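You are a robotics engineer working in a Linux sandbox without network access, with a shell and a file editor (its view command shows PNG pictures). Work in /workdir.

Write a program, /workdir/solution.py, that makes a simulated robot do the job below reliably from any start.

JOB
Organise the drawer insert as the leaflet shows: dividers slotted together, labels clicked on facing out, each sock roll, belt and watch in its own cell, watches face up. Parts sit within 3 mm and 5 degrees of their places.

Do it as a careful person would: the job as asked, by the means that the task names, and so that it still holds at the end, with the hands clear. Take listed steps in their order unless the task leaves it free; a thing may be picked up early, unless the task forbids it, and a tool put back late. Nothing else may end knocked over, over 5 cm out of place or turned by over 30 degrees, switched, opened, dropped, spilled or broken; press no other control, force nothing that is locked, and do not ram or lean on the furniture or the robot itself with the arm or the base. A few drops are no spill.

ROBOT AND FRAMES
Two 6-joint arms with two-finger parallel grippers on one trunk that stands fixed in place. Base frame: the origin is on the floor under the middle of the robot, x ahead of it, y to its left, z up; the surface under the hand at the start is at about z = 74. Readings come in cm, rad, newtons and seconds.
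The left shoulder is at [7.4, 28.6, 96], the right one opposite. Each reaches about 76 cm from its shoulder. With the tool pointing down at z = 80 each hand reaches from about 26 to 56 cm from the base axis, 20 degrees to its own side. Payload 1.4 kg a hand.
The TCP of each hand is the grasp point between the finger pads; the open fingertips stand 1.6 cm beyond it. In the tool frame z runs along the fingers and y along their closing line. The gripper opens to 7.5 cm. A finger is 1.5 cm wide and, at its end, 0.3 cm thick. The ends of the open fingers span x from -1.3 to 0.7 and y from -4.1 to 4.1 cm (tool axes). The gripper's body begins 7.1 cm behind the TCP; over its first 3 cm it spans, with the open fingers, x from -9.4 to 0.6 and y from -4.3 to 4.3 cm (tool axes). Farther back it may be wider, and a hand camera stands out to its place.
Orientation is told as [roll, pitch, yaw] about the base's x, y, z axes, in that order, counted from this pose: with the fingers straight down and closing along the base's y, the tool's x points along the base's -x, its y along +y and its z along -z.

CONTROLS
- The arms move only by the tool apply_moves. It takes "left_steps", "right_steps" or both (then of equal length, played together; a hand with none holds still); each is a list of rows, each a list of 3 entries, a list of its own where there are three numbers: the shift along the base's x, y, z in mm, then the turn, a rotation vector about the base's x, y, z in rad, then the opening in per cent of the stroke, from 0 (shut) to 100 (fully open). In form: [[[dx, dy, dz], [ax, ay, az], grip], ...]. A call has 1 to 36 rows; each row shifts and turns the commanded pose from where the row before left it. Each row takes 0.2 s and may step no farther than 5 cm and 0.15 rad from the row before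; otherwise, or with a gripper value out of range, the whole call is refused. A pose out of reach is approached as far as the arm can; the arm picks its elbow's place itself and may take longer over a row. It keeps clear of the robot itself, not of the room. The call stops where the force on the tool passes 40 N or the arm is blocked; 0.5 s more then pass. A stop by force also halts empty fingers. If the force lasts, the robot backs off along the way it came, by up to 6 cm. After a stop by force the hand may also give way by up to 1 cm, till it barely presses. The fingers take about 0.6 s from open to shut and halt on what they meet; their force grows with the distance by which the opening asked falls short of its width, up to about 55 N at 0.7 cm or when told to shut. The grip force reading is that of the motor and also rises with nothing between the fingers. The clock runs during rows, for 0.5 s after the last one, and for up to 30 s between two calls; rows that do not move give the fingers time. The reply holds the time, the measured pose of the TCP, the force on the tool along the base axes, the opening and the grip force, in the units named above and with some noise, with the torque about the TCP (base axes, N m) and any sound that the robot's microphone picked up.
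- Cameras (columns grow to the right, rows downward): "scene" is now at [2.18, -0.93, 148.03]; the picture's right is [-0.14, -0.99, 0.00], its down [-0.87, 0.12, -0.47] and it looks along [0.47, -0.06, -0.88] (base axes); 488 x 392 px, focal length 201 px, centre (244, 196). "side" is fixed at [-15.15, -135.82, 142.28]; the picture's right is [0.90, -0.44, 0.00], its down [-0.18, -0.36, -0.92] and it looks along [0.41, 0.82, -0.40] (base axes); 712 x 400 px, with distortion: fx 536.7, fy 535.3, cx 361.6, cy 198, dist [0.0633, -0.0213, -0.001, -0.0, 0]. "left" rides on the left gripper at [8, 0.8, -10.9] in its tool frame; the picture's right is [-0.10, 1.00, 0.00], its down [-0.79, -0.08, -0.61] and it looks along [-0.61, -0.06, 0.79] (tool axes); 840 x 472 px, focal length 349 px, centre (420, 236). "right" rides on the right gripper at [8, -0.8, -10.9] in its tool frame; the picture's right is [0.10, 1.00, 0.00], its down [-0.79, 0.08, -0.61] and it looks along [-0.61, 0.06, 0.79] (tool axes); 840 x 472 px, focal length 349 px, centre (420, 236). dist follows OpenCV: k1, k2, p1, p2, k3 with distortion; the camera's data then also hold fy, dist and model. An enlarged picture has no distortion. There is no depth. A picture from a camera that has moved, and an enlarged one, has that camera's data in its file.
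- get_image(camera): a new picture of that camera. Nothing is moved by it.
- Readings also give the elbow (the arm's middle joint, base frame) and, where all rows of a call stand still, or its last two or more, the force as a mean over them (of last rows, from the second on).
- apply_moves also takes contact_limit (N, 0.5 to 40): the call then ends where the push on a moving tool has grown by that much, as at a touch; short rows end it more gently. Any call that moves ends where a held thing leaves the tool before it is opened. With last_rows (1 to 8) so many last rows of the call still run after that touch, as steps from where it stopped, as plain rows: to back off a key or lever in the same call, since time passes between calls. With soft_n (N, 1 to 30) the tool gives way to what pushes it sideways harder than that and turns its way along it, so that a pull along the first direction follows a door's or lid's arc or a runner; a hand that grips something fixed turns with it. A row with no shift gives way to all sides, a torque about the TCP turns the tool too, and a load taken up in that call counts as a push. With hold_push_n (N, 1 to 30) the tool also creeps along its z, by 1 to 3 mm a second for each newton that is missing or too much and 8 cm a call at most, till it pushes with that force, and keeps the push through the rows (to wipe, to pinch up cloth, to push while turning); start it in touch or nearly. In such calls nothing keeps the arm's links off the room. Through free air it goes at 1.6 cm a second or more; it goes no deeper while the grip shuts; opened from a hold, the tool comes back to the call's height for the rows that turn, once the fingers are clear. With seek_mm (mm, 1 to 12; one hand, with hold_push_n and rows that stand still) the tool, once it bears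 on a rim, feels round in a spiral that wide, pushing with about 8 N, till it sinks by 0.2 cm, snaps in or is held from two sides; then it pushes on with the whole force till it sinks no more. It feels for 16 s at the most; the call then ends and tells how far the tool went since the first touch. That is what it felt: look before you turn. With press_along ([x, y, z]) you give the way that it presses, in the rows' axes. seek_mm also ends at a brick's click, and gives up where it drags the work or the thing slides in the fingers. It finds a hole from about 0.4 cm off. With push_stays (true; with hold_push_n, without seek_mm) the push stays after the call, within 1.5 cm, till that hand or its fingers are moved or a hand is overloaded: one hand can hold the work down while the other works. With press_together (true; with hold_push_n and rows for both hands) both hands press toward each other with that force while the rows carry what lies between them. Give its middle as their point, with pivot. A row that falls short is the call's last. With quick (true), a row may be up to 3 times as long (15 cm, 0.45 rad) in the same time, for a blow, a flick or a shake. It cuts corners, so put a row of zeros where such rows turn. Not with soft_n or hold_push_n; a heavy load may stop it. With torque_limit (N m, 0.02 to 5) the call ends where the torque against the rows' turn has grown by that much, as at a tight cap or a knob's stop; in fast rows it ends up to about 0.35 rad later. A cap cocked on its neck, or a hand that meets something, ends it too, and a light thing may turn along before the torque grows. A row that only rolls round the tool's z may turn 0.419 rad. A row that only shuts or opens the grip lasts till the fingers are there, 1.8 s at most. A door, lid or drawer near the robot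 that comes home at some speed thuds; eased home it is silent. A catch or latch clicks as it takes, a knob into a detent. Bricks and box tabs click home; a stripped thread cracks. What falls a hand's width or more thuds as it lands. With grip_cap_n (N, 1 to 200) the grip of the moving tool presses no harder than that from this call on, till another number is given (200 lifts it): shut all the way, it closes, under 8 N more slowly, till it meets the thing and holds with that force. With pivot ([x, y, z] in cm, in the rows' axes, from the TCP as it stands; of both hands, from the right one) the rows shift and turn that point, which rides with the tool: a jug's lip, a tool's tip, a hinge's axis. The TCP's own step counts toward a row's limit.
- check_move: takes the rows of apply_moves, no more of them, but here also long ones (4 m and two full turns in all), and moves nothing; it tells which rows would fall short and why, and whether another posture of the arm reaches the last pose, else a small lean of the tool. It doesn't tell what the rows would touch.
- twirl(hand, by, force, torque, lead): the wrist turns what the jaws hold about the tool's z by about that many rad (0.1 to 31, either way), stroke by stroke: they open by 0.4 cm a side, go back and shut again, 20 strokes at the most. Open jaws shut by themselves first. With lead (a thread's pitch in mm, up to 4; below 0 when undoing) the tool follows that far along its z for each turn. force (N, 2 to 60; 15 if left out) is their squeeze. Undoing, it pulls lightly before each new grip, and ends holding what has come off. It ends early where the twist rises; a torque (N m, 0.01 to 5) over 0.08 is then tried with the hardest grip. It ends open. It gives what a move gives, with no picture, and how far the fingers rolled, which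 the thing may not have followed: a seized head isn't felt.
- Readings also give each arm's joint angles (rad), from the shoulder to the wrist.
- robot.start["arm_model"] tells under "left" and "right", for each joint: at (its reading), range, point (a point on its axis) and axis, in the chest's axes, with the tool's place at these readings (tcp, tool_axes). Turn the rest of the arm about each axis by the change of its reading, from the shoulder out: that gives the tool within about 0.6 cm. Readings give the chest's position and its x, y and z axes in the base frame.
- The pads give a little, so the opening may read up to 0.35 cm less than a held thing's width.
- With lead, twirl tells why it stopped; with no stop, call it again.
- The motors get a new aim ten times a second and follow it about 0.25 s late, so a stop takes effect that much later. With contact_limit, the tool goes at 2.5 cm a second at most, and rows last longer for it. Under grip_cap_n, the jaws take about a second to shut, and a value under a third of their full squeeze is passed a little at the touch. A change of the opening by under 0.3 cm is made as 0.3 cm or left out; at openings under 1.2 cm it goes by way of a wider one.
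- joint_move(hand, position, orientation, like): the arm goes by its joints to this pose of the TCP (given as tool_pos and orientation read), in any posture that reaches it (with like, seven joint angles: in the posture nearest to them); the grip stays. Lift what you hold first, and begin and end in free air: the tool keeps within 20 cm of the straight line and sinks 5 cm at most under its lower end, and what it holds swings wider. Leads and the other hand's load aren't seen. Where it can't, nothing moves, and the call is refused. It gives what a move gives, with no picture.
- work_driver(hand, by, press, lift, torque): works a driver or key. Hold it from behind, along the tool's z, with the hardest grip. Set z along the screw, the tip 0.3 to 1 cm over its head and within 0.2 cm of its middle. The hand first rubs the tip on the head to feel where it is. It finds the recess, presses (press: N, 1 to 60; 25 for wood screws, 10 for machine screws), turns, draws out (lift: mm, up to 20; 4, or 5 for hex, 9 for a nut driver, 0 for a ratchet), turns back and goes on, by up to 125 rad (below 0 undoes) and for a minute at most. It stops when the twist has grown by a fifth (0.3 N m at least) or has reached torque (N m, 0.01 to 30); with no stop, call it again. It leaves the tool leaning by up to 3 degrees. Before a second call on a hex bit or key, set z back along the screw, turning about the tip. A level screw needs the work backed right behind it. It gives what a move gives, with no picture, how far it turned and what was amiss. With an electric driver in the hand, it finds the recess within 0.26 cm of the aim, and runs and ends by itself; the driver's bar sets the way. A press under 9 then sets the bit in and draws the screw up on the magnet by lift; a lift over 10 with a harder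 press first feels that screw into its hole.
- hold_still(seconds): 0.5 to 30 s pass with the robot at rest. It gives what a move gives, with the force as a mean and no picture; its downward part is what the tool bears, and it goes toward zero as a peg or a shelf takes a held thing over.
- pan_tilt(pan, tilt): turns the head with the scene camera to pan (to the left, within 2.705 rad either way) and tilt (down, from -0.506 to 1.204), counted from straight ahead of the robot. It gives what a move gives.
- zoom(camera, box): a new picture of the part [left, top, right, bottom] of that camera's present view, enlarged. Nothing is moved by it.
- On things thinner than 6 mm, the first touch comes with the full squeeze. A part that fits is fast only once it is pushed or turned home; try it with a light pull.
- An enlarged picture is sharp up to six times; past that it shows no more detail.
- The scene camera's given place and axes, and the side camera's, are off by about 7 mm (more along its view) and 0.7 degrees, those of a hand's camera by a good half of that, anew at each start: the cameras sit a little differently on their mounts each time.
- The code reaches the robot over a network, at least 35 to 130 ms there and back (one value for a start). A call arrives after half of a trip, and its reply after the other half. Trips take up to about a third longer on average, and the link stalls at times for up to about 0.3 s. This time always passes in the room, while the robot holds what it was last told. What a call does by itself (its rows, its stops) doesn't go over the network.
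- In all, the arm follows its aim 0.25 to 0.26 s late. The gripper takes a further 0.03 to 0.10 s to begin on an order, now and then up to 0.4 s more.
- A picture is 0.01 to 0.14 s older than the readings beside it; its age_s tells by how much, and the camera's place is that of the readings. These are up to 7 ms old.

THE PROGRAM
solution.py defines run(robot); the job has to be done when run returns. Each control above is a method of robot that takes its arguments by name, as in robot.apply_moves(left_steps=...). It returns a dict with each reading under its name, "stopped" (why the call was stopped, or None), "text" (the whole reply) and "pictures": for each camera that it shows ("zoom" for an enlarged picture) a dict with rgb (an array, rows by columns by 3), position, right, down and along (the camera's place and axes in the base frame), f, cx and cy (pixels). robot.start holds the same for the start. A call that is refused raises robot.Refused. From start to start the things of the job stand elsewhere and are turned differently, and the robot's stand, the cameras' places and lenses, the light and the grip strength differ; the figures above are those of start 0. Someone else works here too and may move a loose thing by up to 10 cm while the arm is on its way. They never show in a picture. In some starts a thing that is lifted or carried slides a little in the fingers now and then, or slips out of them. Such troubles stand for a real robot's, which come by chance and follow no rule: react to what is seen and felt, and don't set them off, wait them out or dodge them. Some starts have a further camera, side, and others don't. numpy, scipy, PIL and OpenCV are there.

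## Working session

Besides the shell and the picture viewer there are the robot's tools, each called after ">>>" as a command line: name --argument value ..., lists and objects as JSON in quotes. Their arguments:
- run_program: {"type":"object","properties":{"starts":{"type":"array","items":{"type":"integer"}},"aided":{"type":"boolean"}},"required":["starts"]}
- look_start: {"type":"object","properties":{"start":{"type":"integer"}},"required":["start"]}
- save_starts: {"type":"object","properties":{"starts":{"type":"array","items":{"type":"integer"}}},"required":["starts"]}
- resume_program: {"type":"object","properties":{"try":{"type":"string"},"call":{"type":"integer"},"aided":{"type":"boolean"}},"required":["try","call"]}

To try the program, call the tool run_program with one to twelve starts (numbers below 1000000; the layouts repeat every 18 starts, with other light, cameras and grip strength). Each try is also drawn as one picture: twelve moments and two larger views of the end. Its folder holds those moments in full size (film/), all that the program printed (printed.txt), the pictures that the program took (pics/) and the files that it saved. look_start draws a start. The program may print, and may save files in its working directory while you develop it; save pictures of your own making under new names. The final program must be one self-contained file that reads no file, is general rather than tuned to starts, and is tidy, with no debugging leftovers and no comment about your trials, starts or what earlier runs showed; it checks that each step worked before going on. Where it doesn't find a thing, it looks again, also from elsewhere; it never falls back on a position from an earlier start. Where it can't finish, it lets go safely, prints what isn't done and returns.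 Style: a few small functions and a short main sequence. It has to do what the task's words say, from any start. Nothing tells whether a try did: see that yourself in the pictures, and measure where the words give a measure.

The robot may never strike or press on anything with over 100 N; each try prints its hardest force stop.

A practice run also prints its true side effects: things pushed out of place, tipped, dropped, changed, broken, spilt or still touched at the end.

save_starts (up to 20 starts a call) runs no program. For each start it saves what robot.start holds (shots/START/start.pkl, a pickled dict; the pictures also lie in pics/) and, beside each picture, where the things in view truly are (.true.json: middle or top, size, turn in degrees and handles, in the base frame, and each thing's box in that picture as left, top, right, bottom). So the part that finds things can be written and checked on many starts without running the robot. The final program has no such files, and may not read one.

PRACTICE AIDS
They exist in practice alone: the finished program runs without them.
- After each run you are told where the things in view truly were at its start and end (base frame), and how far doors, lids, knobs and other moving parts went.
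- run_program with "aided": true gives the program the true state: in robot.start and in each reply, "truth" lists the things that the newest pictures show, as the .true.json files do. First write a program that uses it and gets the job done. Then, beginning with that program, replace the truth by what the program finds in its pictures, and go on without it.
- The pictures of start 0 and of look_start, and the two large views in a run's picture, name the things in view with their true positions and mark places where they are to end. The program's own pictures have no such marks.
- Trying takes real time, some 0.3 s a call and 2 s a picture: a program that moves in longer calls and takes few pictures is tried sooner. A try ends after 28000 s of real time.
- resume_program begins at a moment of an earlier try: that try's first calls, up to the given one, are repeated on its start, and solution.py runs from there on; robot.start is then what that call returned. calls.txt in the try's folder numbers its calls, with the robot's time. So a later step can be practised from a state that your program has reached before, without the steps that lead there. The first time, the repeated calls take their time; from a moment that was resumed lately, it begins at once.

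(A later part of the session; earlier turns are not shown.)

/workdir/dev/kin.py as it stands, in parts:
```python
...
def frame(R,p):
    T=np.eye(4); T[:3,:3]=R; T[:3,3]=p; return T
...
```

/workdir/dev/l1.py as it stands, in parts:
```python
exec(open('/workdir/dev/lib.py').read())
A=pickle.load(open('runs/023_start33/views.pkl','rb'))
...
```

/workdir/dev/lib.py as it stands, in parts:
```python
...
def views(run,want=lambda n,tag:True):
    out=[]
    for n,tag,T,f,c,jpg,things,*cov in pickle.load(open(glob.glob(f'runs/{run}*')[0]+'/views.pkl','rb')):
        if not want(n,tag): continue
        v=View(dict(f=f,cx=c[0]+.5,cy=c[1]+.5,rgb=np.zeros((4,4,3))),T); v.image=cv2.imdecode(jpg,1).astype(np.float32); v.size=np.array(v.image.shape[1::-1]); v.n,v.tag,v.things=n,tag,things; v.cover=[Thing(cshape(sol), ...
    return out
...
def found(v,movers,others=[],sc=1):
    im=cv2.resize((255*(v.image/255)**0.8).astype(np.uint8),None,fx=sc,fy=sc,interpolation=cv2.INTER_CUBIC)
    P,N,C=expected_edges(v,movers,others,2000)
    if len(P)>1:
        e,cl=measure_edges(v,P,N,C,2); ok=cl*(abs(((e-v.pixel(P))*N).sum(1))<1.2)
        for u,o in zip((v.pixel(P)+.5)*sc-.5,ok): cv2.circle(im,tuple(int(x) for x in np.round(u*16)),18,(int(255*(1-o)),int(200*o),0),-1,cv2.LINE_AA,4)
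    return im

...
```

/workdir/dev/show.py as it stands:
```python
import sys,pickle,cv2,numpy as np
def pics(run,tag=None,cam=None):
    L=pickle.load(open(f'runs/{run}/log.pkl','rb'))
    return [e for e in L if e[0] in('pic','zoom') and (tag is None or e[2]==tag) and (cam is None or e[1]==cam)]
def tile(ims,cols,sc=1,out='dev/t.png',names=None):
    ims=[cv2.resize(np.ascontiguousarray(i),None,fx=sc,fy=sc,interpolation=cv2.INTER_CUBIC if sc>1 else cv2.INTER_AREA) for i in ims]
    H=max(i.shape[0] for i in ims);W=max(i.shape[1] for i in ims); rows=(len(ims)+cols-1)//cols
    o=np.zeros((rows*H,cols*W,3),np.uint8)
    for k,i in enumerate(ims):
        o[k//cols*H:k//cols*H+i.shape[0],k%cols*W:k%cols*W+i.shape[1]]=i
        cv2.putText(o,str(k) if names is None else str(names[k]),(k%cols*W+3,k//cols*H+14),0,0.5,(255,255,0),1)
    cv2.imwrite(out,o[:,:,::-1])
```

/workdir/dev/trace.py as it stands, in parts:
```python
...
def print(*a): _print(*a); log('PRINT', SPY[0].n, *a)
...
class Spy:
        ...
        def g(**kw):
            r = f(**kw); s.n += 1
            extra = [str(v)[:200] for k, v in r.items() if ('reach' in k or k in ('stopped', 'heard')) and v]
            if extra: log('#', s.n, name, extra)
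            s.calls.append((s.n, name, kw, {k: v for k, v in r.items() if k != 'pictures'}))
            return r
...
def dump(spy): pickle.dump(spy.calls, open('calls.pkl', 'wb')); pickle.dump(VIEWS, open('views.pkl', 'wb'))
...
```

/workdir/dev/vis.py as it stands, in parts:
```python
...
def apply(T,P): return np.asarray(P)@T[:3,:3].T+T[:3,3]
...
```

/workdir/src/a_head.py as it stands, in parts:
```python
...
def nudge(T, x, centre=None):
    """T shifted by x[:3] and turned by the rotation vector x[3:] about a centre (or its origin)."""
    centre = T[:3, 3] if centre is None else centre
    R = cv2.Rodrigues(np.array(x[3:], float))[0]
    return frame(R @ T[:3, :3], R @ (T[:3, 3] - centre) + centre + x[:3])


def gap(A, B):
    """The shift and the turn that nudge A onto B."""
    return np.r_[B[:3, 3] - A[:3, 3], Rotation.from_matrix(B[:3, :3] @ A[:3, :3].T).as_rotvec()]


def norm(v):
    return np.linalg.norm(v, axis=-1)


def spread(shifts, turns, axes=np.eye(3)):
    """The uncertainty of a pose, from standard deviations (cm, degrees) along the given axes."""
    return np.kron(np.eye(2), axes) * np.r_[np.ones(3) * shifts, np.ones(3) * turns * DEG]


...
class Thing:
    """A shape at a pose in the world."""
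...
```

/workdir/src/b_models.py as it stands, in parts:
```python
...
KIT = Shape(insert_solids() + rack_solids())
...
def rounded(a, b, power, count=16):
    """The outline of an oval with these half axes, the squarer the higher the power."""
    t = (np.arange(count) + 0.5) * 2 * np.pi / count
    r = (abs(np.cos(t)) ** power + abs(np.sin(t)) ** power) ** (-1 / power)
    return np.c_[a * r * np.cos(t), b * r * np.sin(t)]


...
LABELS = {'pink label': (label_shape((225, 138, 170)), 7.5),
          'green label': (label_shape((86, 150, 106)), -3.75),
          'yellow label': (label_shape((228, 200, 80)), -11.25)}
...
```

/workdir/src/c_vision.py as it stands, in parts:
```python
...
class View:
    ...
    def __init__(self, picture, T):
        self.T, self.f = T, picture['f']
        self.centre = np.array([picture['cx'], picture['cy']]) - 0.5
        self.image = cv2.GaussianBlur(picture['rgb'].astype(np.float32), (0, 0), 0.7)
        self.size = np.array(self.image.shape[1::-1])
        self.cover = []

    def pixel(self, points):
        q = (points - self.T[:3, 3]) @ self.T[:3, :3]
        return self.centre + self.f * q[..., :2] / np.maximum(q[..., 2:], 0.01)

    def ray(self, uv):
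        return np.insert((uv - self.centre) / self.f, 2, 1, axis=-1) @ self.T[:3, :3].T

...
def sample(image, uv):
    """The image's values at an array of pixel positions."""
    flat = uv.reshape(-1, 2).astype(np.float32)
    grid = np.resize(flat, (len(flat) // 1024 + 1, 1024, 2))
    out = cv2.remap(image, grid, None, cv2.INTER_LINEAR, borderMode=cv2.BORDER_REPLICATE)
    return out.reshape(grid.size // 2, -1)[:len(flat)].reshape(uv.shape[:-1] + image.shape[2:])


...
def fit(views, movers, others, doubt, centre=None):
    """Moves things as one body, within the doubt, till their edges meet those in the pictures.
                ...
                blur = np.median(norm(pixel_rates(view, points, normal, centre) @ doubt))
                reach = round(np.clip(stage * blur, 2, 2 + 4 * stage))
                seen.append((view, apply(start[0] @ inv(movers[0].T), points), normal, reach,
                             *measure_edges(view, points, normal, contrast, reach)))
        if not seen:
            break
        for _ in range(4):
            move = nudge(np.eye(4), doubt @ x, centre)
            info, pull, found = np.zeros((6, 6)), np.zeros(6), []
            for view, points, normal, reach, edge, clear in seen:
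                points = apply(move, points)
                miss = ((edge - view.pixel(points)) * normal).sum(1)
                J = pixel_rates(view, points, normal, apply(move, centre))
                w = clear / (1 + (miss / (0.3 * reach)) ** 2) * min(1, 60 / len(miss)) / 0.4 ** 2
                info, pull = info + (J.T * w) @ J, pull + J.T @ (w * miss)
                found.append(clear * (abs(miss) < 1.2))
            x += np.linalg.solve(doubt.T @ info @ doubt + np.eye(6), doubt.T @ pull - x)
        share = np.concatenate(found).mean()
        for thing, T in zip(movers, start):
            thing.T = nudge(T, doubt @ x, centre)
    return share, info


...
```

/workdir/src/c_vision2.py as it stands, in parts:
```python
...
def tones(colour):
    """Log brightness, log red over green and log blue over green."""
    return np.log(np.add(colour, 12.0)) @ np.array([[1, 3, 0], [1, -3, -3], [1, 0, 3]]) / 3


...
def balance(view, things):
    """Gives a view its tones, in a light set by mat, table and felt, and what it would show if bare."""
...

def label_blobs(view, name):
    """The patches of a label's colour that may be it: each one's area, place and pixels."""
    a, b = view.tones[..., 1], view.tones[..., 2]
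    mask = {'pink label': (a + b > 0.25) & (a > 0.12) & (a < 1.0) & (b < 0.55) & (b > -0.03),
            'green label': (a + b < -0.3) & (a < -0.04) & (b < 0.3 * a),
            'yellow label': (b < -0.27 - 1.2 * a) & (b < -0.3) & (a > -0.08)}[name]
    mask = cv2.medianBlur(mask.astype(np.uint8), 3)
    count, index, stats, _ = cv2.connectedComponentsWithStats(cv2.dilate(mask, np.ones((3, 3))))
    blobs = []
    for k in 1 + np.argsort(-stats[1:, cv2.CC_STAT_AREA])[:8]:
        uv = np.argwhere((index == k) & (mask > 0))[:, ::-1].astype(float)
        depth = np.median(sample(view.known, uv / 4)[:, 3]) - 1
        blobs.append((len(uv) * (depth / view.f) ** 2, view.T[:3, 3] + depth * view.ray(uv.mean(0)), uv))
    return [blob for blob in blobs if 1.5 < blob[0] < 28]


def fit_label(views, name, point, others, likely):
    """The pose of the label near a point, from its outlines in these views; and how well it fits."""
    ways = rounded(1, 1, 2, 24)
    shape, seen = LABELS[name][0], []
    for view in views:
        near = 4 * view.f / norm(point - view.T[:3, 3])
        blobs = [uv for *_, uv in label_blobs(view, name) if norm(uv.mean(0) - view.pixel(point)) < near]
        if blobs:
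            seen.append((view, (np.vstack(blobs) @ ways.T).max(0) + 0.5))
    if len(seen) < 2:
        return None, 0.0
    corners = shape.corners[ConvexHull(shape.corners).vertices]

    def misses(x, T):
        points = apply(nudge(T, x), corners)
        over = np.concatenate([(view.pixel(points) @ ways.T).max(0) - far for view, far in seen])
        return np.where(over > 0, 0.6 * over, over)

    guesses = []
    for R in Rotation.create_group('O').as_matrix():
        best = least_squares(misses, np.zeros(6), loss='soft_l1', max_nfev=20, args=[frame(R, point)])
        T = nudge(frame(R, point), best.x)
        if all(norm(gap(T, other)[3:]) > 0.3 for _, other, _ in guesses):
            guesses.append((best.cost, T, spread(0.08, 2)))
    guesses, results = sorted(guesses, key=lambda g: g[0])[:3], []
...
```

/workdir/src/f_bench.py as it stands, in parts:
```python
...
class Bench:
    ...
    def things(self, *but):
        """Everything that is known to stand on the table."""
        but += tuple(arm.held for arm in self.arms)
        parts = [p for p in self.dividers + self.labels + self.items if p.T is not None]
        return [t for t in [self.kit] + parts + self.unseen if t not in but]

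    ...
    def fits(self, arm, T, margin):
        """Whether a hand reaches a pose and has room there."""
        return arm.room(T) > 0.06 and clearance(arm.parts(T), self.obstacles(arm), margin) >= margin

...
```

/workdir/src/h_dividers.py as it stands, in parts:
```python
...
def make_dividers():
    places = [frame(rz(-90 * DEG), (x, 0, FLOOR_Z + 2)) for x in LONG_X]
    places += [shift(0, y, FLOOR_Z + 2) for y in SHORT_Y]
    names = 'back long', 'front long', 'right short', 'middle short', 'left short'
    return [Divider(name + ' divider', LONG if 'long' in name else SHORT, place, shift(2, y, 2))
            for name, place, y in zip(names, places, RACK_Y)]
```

View /workdir/dev/t.png

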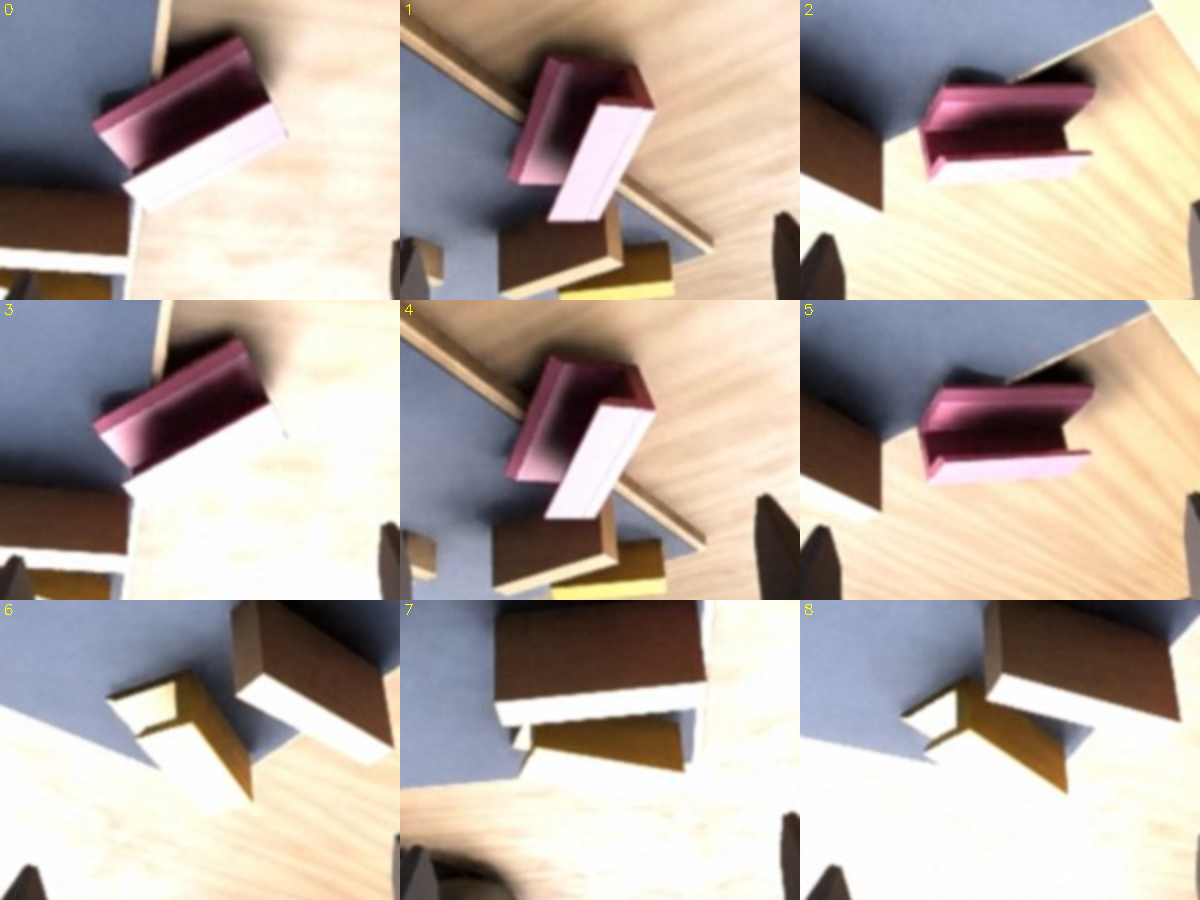

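```bash
cd /workdir && python - <<'E'
s=open('src/c_vision2.py').read()
a=s.index('def label_blobs')
s=s[:a]+'''def label_blobs(view, name):
    """The patches of a label's colour that may be it: each one's area, place and pixels."""
    a, b = view.tones[..., 1], view.tones[..., 2]
    glare = np.clip((view.image[..., 0] - 225) / 25, 0, 1)      # it turns wood pale yellow
    mask = {'pink label': (a + b > 0.25) & (a > 0.12) & (a < 1.0) & (b < 0.55) & (b > -0.03),
            'green label': (a + b < -0.3) & (a < -0.04) & (b < 0.3 * a),
            'yellow label': (b < -0.27 - 1.2 * a - 0.3 * glare) & (b < -0.3) & (a > -0.08)}[name]
    mask = cv2.medianBlur(mask.astype(np.uint8), 3)
    _, index, stats, _ = cv2.connectedComponentsWithStats(cv2.dilate(mask, np.ones((3, 3))))
    blobs = []
    for k in 1 + np.argsort(-stats[1:, cv2.CC_STAT_AREA])[:8]:
        uv = np.argwhere((index == k) & (mask > 0))[:, ::-1].astype(float)
        depth = np.median(sample(view.known, uv / 4)[:, 3]) - 1
        blobs.append((len(uv) * (depth / view.f) ** 2, view.T[:3, 3] + depth * view.ray(uv.mean(0)), uv))
    return [blob for blob in blobs if 1.2 < blob[0] < 28]


def with_glare(view, uv):
    """These pixels and the burnt-out ones that hang together with them."""
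    mask, rows_columns = view.burnt.astype(np.uint8), tuple(uv.astype(int).T[::-1])
    mask[rows_columns] = 1
    index = cv2.connectedComponents(cv2.dilate(mask, np.ones((5, 5))))[1]
    return np.argwhere(np.isin(index, np.unique(index[rows_columns])) & (mask > 0))[:, ::-1]


def fit_label(views, name, point, others, likely):
    """The pose of the label near a point, from its outlines in these views; and how well it fits."""
    ways = rounded(1, 1, 2, 24)
    shape, seen = LABELS[name][0], []
    for view in views:
        near = 4 * view.f / norm(point - view.T[:3, 3])
        blobs = [uv for *_, uv in label_blobs(view, name) if norm(uv.mean(0) - view.pixel(point)) < near]
        if blobs:
            patches = np.vstack(blobs), with_glare(view, np.vstack(blobs))
            seen.append((view, *[(uv @ ways.T).max(0) + 0.5 for uv in patches]))
    if len(seen) < 2:
        return None, 0.0
    corners = shape.corners[ConvexHull(shape.corners).vertices]
    views, inner, outer = zip(*seen)

    def misses(x, T):
        points = apply(nudge(T, x), corners)
        far = np.array([(view.pixel(points) @ ways.T).max(0) for view in views])
        return (0.1 * (far - inner) + 0.9 * np.minimum(far - inner, 0) + 0.5 * (far - outer).clip(0)).ravel()

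    guesses = []
    for R in Rotation.create_group('O').as_matrix():
        best = least_squares(misses, np.zeros(6), loss='soft_l1', max_nfev=20, args=[frame(R, point)])
        T = nudge(frame(R, point), best.x)
        if all(norm(gap(T, other)[3:]) > 0.3 for _, other, _ in guesses):
            guesses.append((best.cost, T, spread(0.1, 3)))
    guesses, results = sorted(guesses, key=lambda g: g[0])[:5], []
    if likely is not None:
        guesses.append((0.5 * guesses[0][0], likely, spread(0.2, 3)))
    for cost, T, doubt in guesses:
        label = Thing(shape, T)
        share = fit(views, [label], others, doubt)[0]
        results.append((share - 0.1 * np.log(cost + 10), share, label.T))
    log('   fit_label', [(round(float(a), 2), round(float(b), 2)) for a, b, _ in results])
    _, share, T = max(results, key=lambda r: r[0])
    return T, share
'''
open('src/c_vision2.py','w').write(s)
s=open('src/c_vision.py').read()
s=s.replace('''        self.size = np.array(self.image.shape[1::-1])
        self.cover = []
''','''        self.size = np.array(self.image.shape[1::-1])
        self.burnt = (self.image[..., :2].min(-1) > 222).astype(np.float32)
        self.cover = []
''')
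s=s.replace('''                found.append(clear * (abs(miss) < 1.2))
''','''                hit = clear * (abs(miss) < 1.2)
                blind = np.prod([sample(view.burnt, view.pixel(points) + s * normal) for s in (-3, 3)], 0)
                found += hit.sum(), np.maximum(hit, 1 - 0.7 * blind).sum()
''').replace("info, pull, found = np.zeros((6, 6)), np.zeros(6), []","info, pull, found = np.zeros((6, 6)), np.zeros(6), np.zeros(2)").replace("share = np.concatenate(found).mean()","share = found[0] / found[1]")
open('src/c_vision.py','w').write(s)
s=open('dev/lib.py').read()
s=s.replace("v.size=np.array(v.image.shape[1::-1]);","v.size=np.array(v.image.shape[1::-1]); v.burnt=(v.image[...,:2].min(-1)>222).astype(np.float32);")
open('dev/lib.py','w').write(s)
E
cat > dev/l2.py <<'E'
exec(open('/workdir/dev/lib.py').read())
def log(*a): print(*a)
run=sys.argv[1]; ims=[]
base=[Thing(KIT)]+[Thing(d.shape,d.place) for d in make_dividers()]
for a in sys.argv[2:]:
    n,*pt=map(float,a.split(','))
    V=[balance(v,base) for v in views(run,lambda m,tag:m==n and 'label' in tag)]
    old=V[0].things[0][1] if V[0].things else None
    pt=np.r_[pt,1] if pt else old[:3,3]+0.5
    t=time.time(); T,sh=fit_label(V,V[0].tag,pt,base,None)
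    print(n,V[0].tag,round(sh,2),sh and (T[:3,3],T[:3,0],T[:3,2]),old is not None and sh and gap(old,T),'t%.1f'%(time.time()-t))
    for v in V:
        if not sh: break
        c=v.pixel(pt).astype(int); x0=np.clip(c[0]-100,0,v.size[0]-200); y0=np.clip(c[1]-75,0,v.size[1]-150)
        ims.append(found(v,[Thing(LABELS[v.tag][0],T)],base,2)[2*y0:2*y0+300,2*x0:2*x0+400])
tile(ims,3)
E
python dev/l2.py 023_start33 270,9,45 301,9,45 492,16,41 545,16,41
```

```text
   fit_label [(0.32, 0.66), (0.1, 0.45), (0.16, 0.52), (0.03, 0.39), (-0.14, 0.28)]
270.0 pink label 0.66 (array([ 8.67, 45.28,  0.63]), array([-0.  ,  0.24,  0.97]), array([ 0.83,  0.55, -0.14])) [ 1.11  0.72 -0.14 -1.63  2.38 -0.65] t1.2
   fit_label [(0.32, 0.66), (0.13, 0.49), (0.02, 0.39), (0.03, 0.4), (0.05, 0.48)]
301.0 pink label 0.66 (array([ 8.67, 45.27,  0.62]), array([0.  , 0.24, 0.97]), array([ 0.83,  0.55, -0.14])) [ 0.  0.  0.  0. -0.  0.] t1.3
492.0 yellow label 0.0 0.0 False t0.1
545.0 yellow label 0.0 0.0 False t0.1
```

View /workdir/dev/t.png

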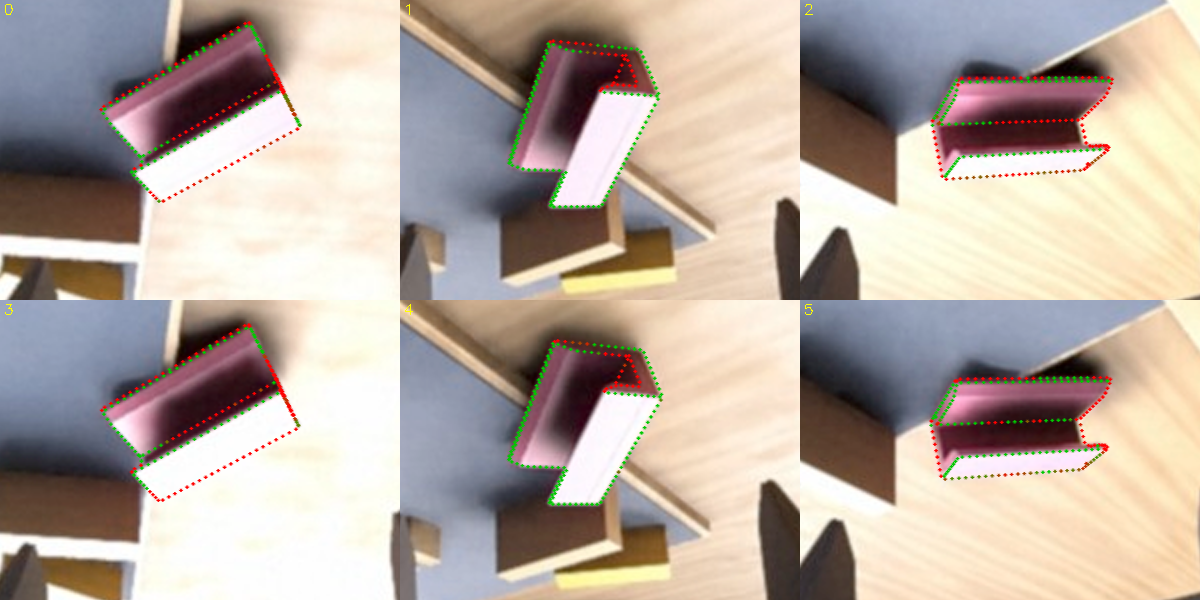

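```bash
cd /workdir && cat > dev/l3.py <<'E'
exec(open('/workdir/dev/lib.py').read())
base=[Thing(KIT)]+[Thing(d.shape,d.place) for d in make_dividers()]
V=[balance(v,base) for v in views('023_start33',lambda m,tag:m==492 and 'label' in tag)]
pt=np.array([16,41,1.])
for v,(P,Q) in zip(V,[((215,130),(300,70)),((230,150),(200,70)),((210,140),(300,50))]):
    c=v.pixel(pt).astype(int); x0=np.clip(c[0]-100,0,v.size[0]-200); y0=np.clip(c[1]-75,0,v.size[1]-150)
    for p in (P,Q):
        x,y=x0+p[0]//2,y0+p[1]//2; t=v.tones[y,x]; print(v.image[y,x],t,'margin %.2f'%(t[2]+0.27+1.2*t[1]))
    a,b=v.tones[y0:y0+150,x0:x0+200,1],v.tones[y0:y0+150,x0:x0+200,2]
    print('  px',((b<-0.27-1.2*a)&(v.image[y0:y0+150,x0:x0+200,0]<225)).sum()*(norm(pt-v.T[:3,3])/v.f)**2,[(round(b[0],1),b[1]) for b in label_blobs(v,'yellow label')])
E
python dev/l3.py
```

```text
[108.  69.  31.] [ 3.71  0.3  -0.5 ] margin 0.13
[75. 50. 34.] [ 3.56  0.25 -0.23] margin 0.33
  px 0.9676164133371034 []
[106.  68.  26.] [ 3.67  0.31 -0.57] margin 0.08
[76. 47. 32.] [ 3.54  0.31 -0.21] margin 0.43
  px 0.7351144649576263 []
[111.  75.  27.] [ 3.67  0.32 -0.62] margin 0.04
[73. 47. 31.] [ 3.48  0.32 -0.23] margin 0.42
  px 0.36786316598272156 []
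```

```bash
cd /workdir && cat > dev/l4.py <<'E'
exec(open('/workdir/dev/lib.py').read())
base=[Thing(KIT)]+[Thing(d.shape,d.place) for d in make_dividers()]
ims=[]
for run,ns in (('023_start33',(492,)),('023_start21',None),('023_start22',None),('023_start29',None)):
    N=[]
    def want(n,tag):
        if tag=='yellow label' and (not ns or n in ns): N.append(n); return n==N[0]
    for v in [balance(v,base) for v in views(run,want)]:
        a,b=v.tones[...,1],v.tones[...,2]; glare=np.clip((v.image[...,0]-225)/25,0,1)
        old=(b<-0.27-1.2*a-0.3*glare)&(b<-0.3)&(a>-0.08); new=(b<-0.27-1.2*np.minimum(a,0.15)-0.3*glare)&(b<-0.3)&(a>-0.08)&(b<-1.5*a)
        im=v.image.astype(np.uint8); im[cv2.medianBlur(new.astype(np.uint8),3)>0]=(0,0,255); im[old]=(0,255,0); ims.append(cv2.resize(im,None,fx=.5,fy=.5,interpolation=cv2.INTER_AREA))
tile(ims,3)
E
python dev/l4.py
```

```text
(no output)
```

View /workdir/dev/t.png

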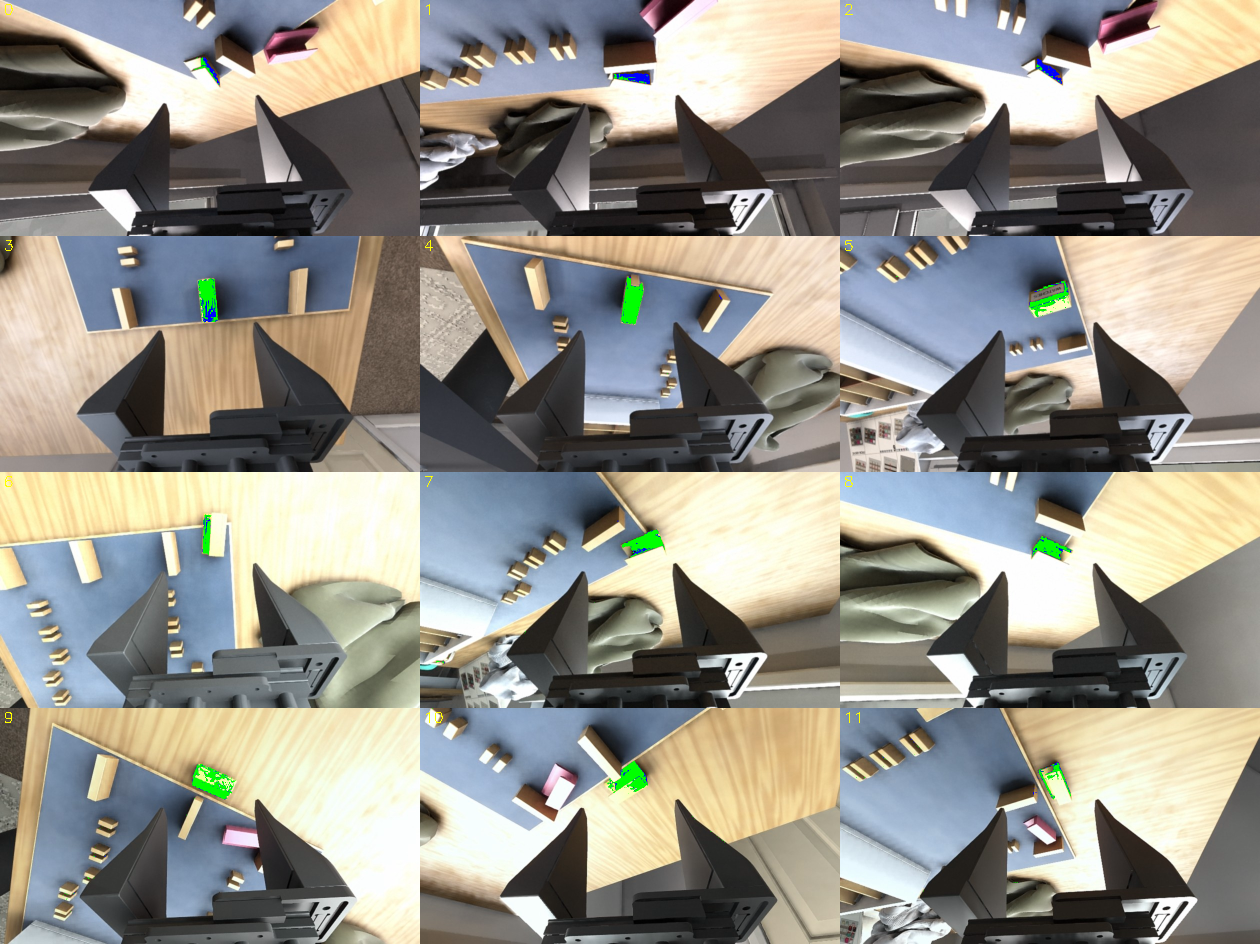

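```bash
cd /workdir && python - <<'E'
s=open('src/c_vision2.py').read()
s=s.replace("""            'yellow label': (b < -0.27 - 1.2 * a - 0.3 * glare) & (b < -0.3) & (a > -0.08)}[name]""","""            'yellow label': (b + 1.2 * a.clip(0.02, 0.15) + 0.22 * view.burnt < -0.27)
            & (b < -1.5 * a) & (a > -0.08)}[name]""")
s=s.replace("    glare = np.clip((view.image[..., 0] - 225) / 25, 0, 1)      # it turns wood pale yellow\n","")
open('src/c_vision2.py','w').write(s)
s=open('src/c_vision.py').read()
s=s.replace("(self.image[..., :2].min(-1) > 222).astype(np.float32)","(self.image[..., :2] > (235, 205)).all(-1).astype(np.float32)")
open('src/c_vision.py','w').write(s)
s=open('dev/lib.py').read()
s=s.replace("(v.image[...,:2].min(-1)>222)","(v.image[...,:2]>(235,205)).all(-1)")
open('dev/lib.py','w').write(s)
E
for r in 21 22 29; do python - <<E
import pickle,os
N=sorted({a[0] for a in pickle.load(open('runs/023_start$r/views.pkl','rb')) if 'label' in a[1] and a[6]})
os.system('python dev/l2.py 023_start$r '+' '.join(map(str,N))+' | sed -E "s/\(array.*\)\) //"')
E
done; python dev/l2.py 023_start33 492,16,41 545,16,41 606,16,41
```

```text
   fit_label [(0.36, 0.69), (-0.05, 0.35), (-0.12, 0.29), (0.01, 0.42), (0.13, 0.54)]
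224.0 pink label 0.69 [ 0. -0. -0.  0. -0.  0.] t1.1
   fit_label [(-0.09, 0.25), (0.54, 0.9), (0.14, 0.51), (0.24, 0.61), (0.41, 0.78)]
264.0 pink label 0.9 [-0. -0. -0. -0.  0. -0.] t1.4
   fit_label [(0.23, 0.55), (0.13, 0.52), (0.05, 0.45), (0.0, 0.45), (0.08, 0.53)]
302.0 green label 0.55 [ 0.   -0.02 -0.07  0.01  0.05  0.  ] t1.1
   fit_label [(0.41, 0.71), (0.29, 0.63), (0.16, 0.5), (0.08, 0.43), (-0.07, 0.29)]
329.0 green label 0.71 [-0.  0.  0.  0.  0. -0.] t1.4
   fit_label [(0.53, 0.89), (0.43, 0.81), (0.13, 0.53), (0.15, 0.56), (0.08, 0.51)]
370.0 yellow label 0.89 [ 0.   -0.01 -0.   -0.    0.   -0.  ] t1.3
   fit_label [(0.45, 0.72), (0.26, 0.54), (0.15, 0.45), (0.03, 0.33), (0.0, 0.32)]
240.0 pink label 0.72 [ 0.01 -0.    0.   -0.   -0.    0.  ] t1.6
   fit_label [(0.21, 0.54), (0.19, 0.51), (-0.03, 0.3), (0.25, 0.59), (-0.0, 0.35)]
285.0 pink label 0.59 [-0.    0.34 -0.34 -1.58 -0.    0.02] t2.0
   fit_label [(0.13, 0.48), (0.37, 0.71), (0.13, 0.49), (0.14, 0.52), (-0.18, 0.32)]
324.0 green label 0.71 [ 0.    0.   -0.   -0.    0.   -0.01] t1.8
   fit_label [(-0.11, 0.29), (0.04, 0.44), (0.08, 0.49), (-0.09, 0.32), (0.36, 0.78)]
353.0 green label 0.78 [ 0. -0. -0. -0. -0. -0.] t0.9
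   fit_label [(0.17, 0.52), (-0.01, 0.35), (0.28, 0.64), (0.13, 0.48), (-0.05, 0.31)]
390.0 yellow label 0.64 [ 0.   -0.01 -0.04 -0.01  0.02 -0.  ] t0.9
   fit_label [(0.29, 0.66), (0.44, 0.83), (0.1, 0.49), (0.18, 0.6), (0.13, 0.55)]
418.0 yellow label 0.83 [ 0. -0. -0.  0. -0. -0.] t0.9
   fit_label [(0.38, 0.76), (0.09, 0.47), (0.17, 0.55), (0.38, 0.76), (0.16, 0.55)]
450.0 yellow label 0.76 [-0.03 -0.01 -0.03 -0.02 -0.05  0.02] t0.8
   fit_label [(-0.11, 0.39), (0.01, 0.51), (0.09, 0.6), (0.0, 0.51), (-0.42, 0.18)]
245.0 pink label 0.6 [ 0.    0.    0.    0.   -0.01  0.  ] t1.2
   fit_label [(-0.25, 0.36), (-0.35, 0.26), (-0.31, 0.3), (-0.27, 0.34), (-0.03, 0.59)]
261.0 green label 0.59 [-0.73 -0.5  -0.72 -1.6   2.11  0.06] t1.2
   fit_label [(0.19, 0.58), (0.09, 0.5), (0.12, 0.55), (0.01, 0.44), (0.01, 0.45)]
295.0 green label 0.58 [ 0.25  0.    0.04  0.    0.12 -0.  ] t1.2
   fit_label [(0.1, 0.4), (0.26, 0.56), (0.24, 0.56), (0.25, 0.57), (-0.0, 0.32)]
328.0 green label 0.56 [-0.01 -0.01  0.03  0.05  0.11  3.14] t1.0
   fit_label [(0.08, 0.46), (0.18, 0.56), (0.11, 0.49), (0.22, 0.6), (-0.06, 0.34)]
372.0 yellow label 0.6 [ 0.16 -1.21 -0.45 -2.83 -0.17 -0.54] t0.9
   fit_label [(0.08, 0.5), (0.08, 0.51), (0.35, 0.78), (-0.12, 0.31), (0.13, 0.57)]
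397.0 yellow label 0.78 [ 0.35  0.02  0.26 -2.17 -0.06  2.25] t0.9
   fit_label [(0.41, 0.79), (0.12, 0.5), (0.36, 0.75), (0.15, 0.54), (-0.18, 0.22)]
428.0 yellow label 0.79 [-0.   -0.01  0.01 -0.03  0.01  0.  ] t0.8
   fit_label [(0.44, 0.88), (0.07, 0.52), (0.06, 0.52), (-0.02, 0.45), (0.12, 0.61)]
464.0 pink label 0.88 [-0. -0.  0.  0. -0.  0.] t0.8
   fit_label [(0.53, 0.89), (0.04, 0.44), (0.08, 0.5), (0.19, 0.62), (-0.01, 0.45)]
496.0 pink label 0.89 [ 0.  0.  0. -0.  0. -0.] t0.8
   fit_label [(-0.11, 0.26), (-0.13, 0.26), (0.47, 0.86), (0.3, 0.7), (-0.03, 0.37)]
535.0 pink label 0.86 [-0.  0.  0.  0. -0.  0.] t1.1
   fit_label [(-0.06, 0.27), (-0.06, 0.27), (0.05, 0.39), (-0.03, 0.31), (-0.01, 0.33)]
492.0 yellow label 0.39 (array([16.41, 41.54,  1.17]), array([-0.77,  0.64,  0.03]), array([0.17, 0.15, 0.97])) False t1.3
   fit_label [(0.04, 0.36), (-0.14, 0.19), (-0.04, 0.29), (-0.06, 0.28), (-0.11, 0.23)]
545.0 yellow label 0.36 (array([16.92, 41.18, -0.12]), array([-0.52,  0.15, -0.84]), array([ 0.66, -0.55, -0.5 ])) False t1.1
   fit_label [(-0.16, 0.16), (-0.2, 0.13), (-0.16, 0.18), (-0.07, 0.28), (-0.04, 0.31)]
606.0 yellow label 0.31 (array([16.35, 41.73,  0.82]), array([ 0.77, -0.41,  0.5 ]), array([-0.19,  0.59,  0.78])) False t1.1<stdin>:3: SyntaxWarning: invalid escape sequence '\('
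<stdin>:3: SyntaxWarning: invalid escape sequence '\('
<stdin>:3: SyntaxWarning: invalid escape sequence '\('
```

View /workdir/dev/t.png

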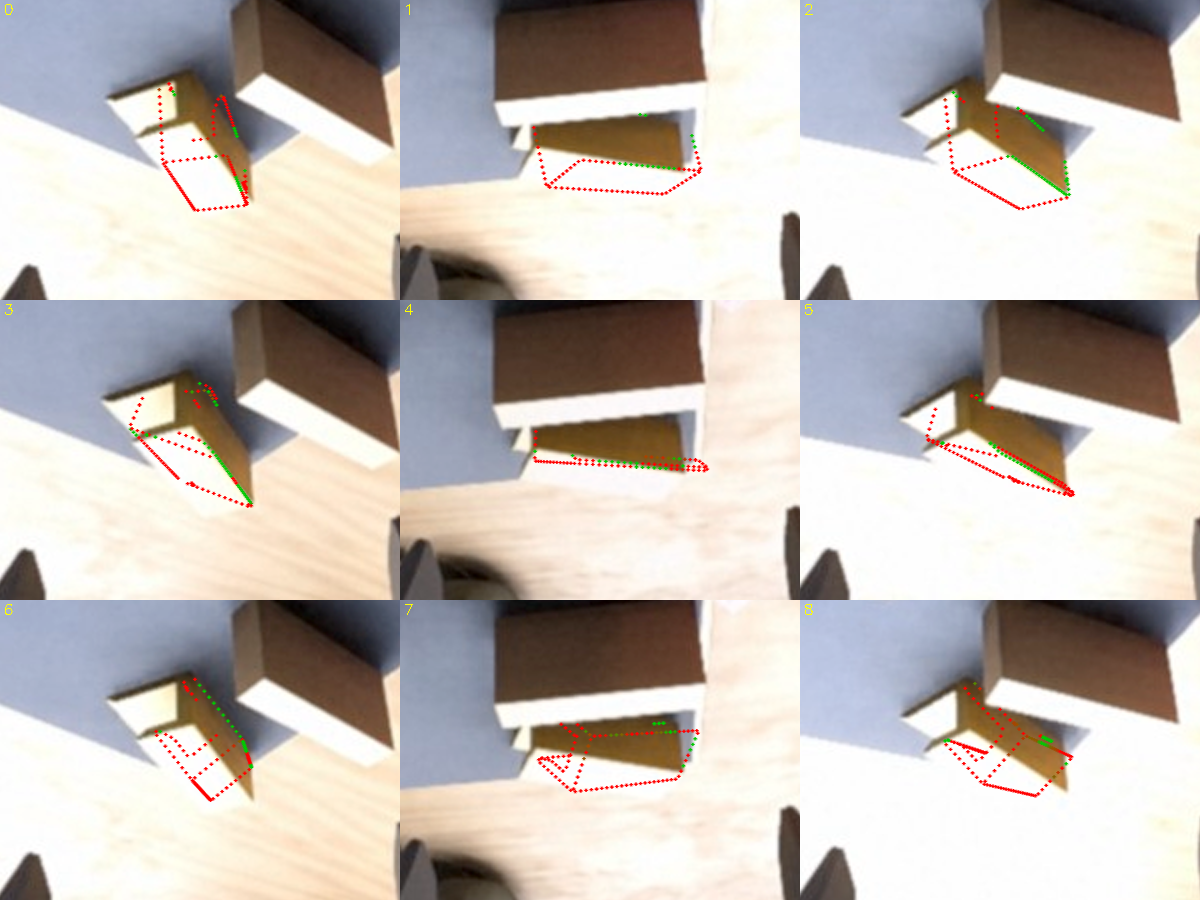

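```bash
cd /workdir && cat > dev/l5.py <<'E'
exec(open('/workdir/dev/lib.py').read())
base=[Thing(KIT)]+[Thing(d.shape,d.place) for d in make_dividers()]
out=[]
for d in sorted(glob.glob('runs/0[12]*/views.pkl')):
    run=d.split('/')[1]
    try: A=[(a[0],a[1],a[6]) for a in pickle.load(open(d,'rb')) if a[1] in LABELS]
    except Exception as e: continue
    seen=[]
    for n in sorted({a[0] for a in A}):
        _,tag,th=[a for a in A if a[0]==n][0]
        T=th[0][1] if th else None
        pt=apply(T,(0,0,-.5)) if th else np.array([15.6,41.3,1.]) if run=='023_start33' and n in (492,545,606) else None
        if pt is None or th and sum(norm(pt-p)<1.5 for p in seen)>=2: continue
        seen.append(pt); V=[]
        for v in views(run,lambda m,t:m==n and t==tag):
            balance(v,base); c=v.pixel(pt).astype(int); x0=np.clip(c[0]-120,0,v.size[0]-240)//4*4; y0=np.clip(c[1]-100,0,v.size[1]-200)//4*4
            V.append(dict(T=v.T,f=v.f,centre=v.centre-(x0,y0),size=np.array([240,200]),image=v.image[y0:y0+200,x0:x0+240].astype(np.uint8),tones=v.tones[y0:y0+200,x0:x0+240].astype(np.float16),known=v.known[y0//4:y0//4+50,x0//4:x0//4+60].copy(),cover=[(t.T,[c for c,_ in t.shape.solids]) for t in v.cover]))
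        out.append((run,n,tag,pt,T,V)); print(len(out)-1,run,n,tag,len(V),pt,end=' | ')
pickle.dump(out,open('dev/labelset.pkl','wb'))
E
python dev/l5.py; ls -la dev/labelset.pkl
```

```text
0 015_start18 254 pink label 3 [ 0.   0.  -0.5] | 1 015_start18 262 green label 3 [ 0.   0.  -0.5] | 2 017_start18 28 green label 3 [-8.28 15.46  5.49] | 3 017_start18 70 green label 3 [-12.51  -3.73   5.54] | 4 017_start18 95 yellow label 3 [ 1.01 27.6   0.88] | 5 017_start18 126 yellow label 3 [-8.37 15.47  5.47] | 6 017_start18 169 yellow label 3 [-12.61 -11.43   4.95] | 7 023_start21 224 pink label 3 [ 9.73 45.19  0.62] | 8 023_start21 264 pink label 3 [-8.4  15.46  5.52] | 9 023_start21 302 green label 3 [-15.67  39.93   0.7 ] | 10 023_start21 329 green label 3 [-8.53 15.47  5.51] | 11 023_start21 370 yellow label 3 [ 2.01 41.21  1.89] | 12 023_start22 240 pink label 3 [10.92 45.2   0.59] | 13 023_start22 285 pink label 3 [-8.41 15.54  5.51] | 14 023_start22 324 green label 3 [-14.37  30.83   0.9 ] | 15 023_start22 353 green label 3 [-0.05 15.51  5.5 ] | 16 023_start22 390 yellow label 3 [17.15 42.73  0.88] | 17 023_start22 418 yellow label 3 [ 2.12 27.1   0.88] | 18 023_start22 450 yellow label 3 [-8.42 15.47  5.47] | 19 023_start29 245 pink label 3 [ 8.52 41.6   0.58] | 20 023_start29 261 green label 3 [-11.92  41.24   0.89] | 21 023_start29 295 green label 3 [ 2.37 27.96  0.89] | 22 023_start29 328 green label 3 [-8.24 15.48  5.46] | 23 023_start29 372 yellow label 3 [ 2.68 45.83  0.06] | 24 023_start29 397 yellow label 3 [ 2.96 27.96  0.89] | 25 023_start29 428 yellow label 3 [-8.3  15.49  5.47] | 26 023_start29 464 pink label 3 [ 8.5  41.44  0.88] | 27 023_start33 270 pink label 3 [ 7.97 44.79  0.61] | 28 023_start33 301 pink label 3 [ 8.26 45.    0.68] | 29 023_start33 355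 green label 3 [-15.54  42.31   0.75] | 30 023_start33 396 green label 3 [-8.5  15.52  5.52] | 31 023_start33 492 yellow label 3 [15.6 41.3  1. ] | 32 023_start33 545 yellow label 3 [15.6 41.3  1. ] | 33 023_start33 606 yellow label 3 [15.6 41.3  1. ] | 34 023_start33 792 yellow label 3 [-17.83  22.72   0.32] | 35 023_start33 1068 pink label 3 [ 2.03 27.06  0.89] | 36 023_start33 1110 pink label 3 [-8.32 15.49  5.49] | 37 023_start33 1176 yellow label 3 [-17.51  22.57   1.42] | 38 023_start33 1353 yellow label 3 [-17.24  27.76   2.91] | -rw-r--r-- 1 agent agent 56271876 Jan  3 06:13 dev/labelset.pkl
```

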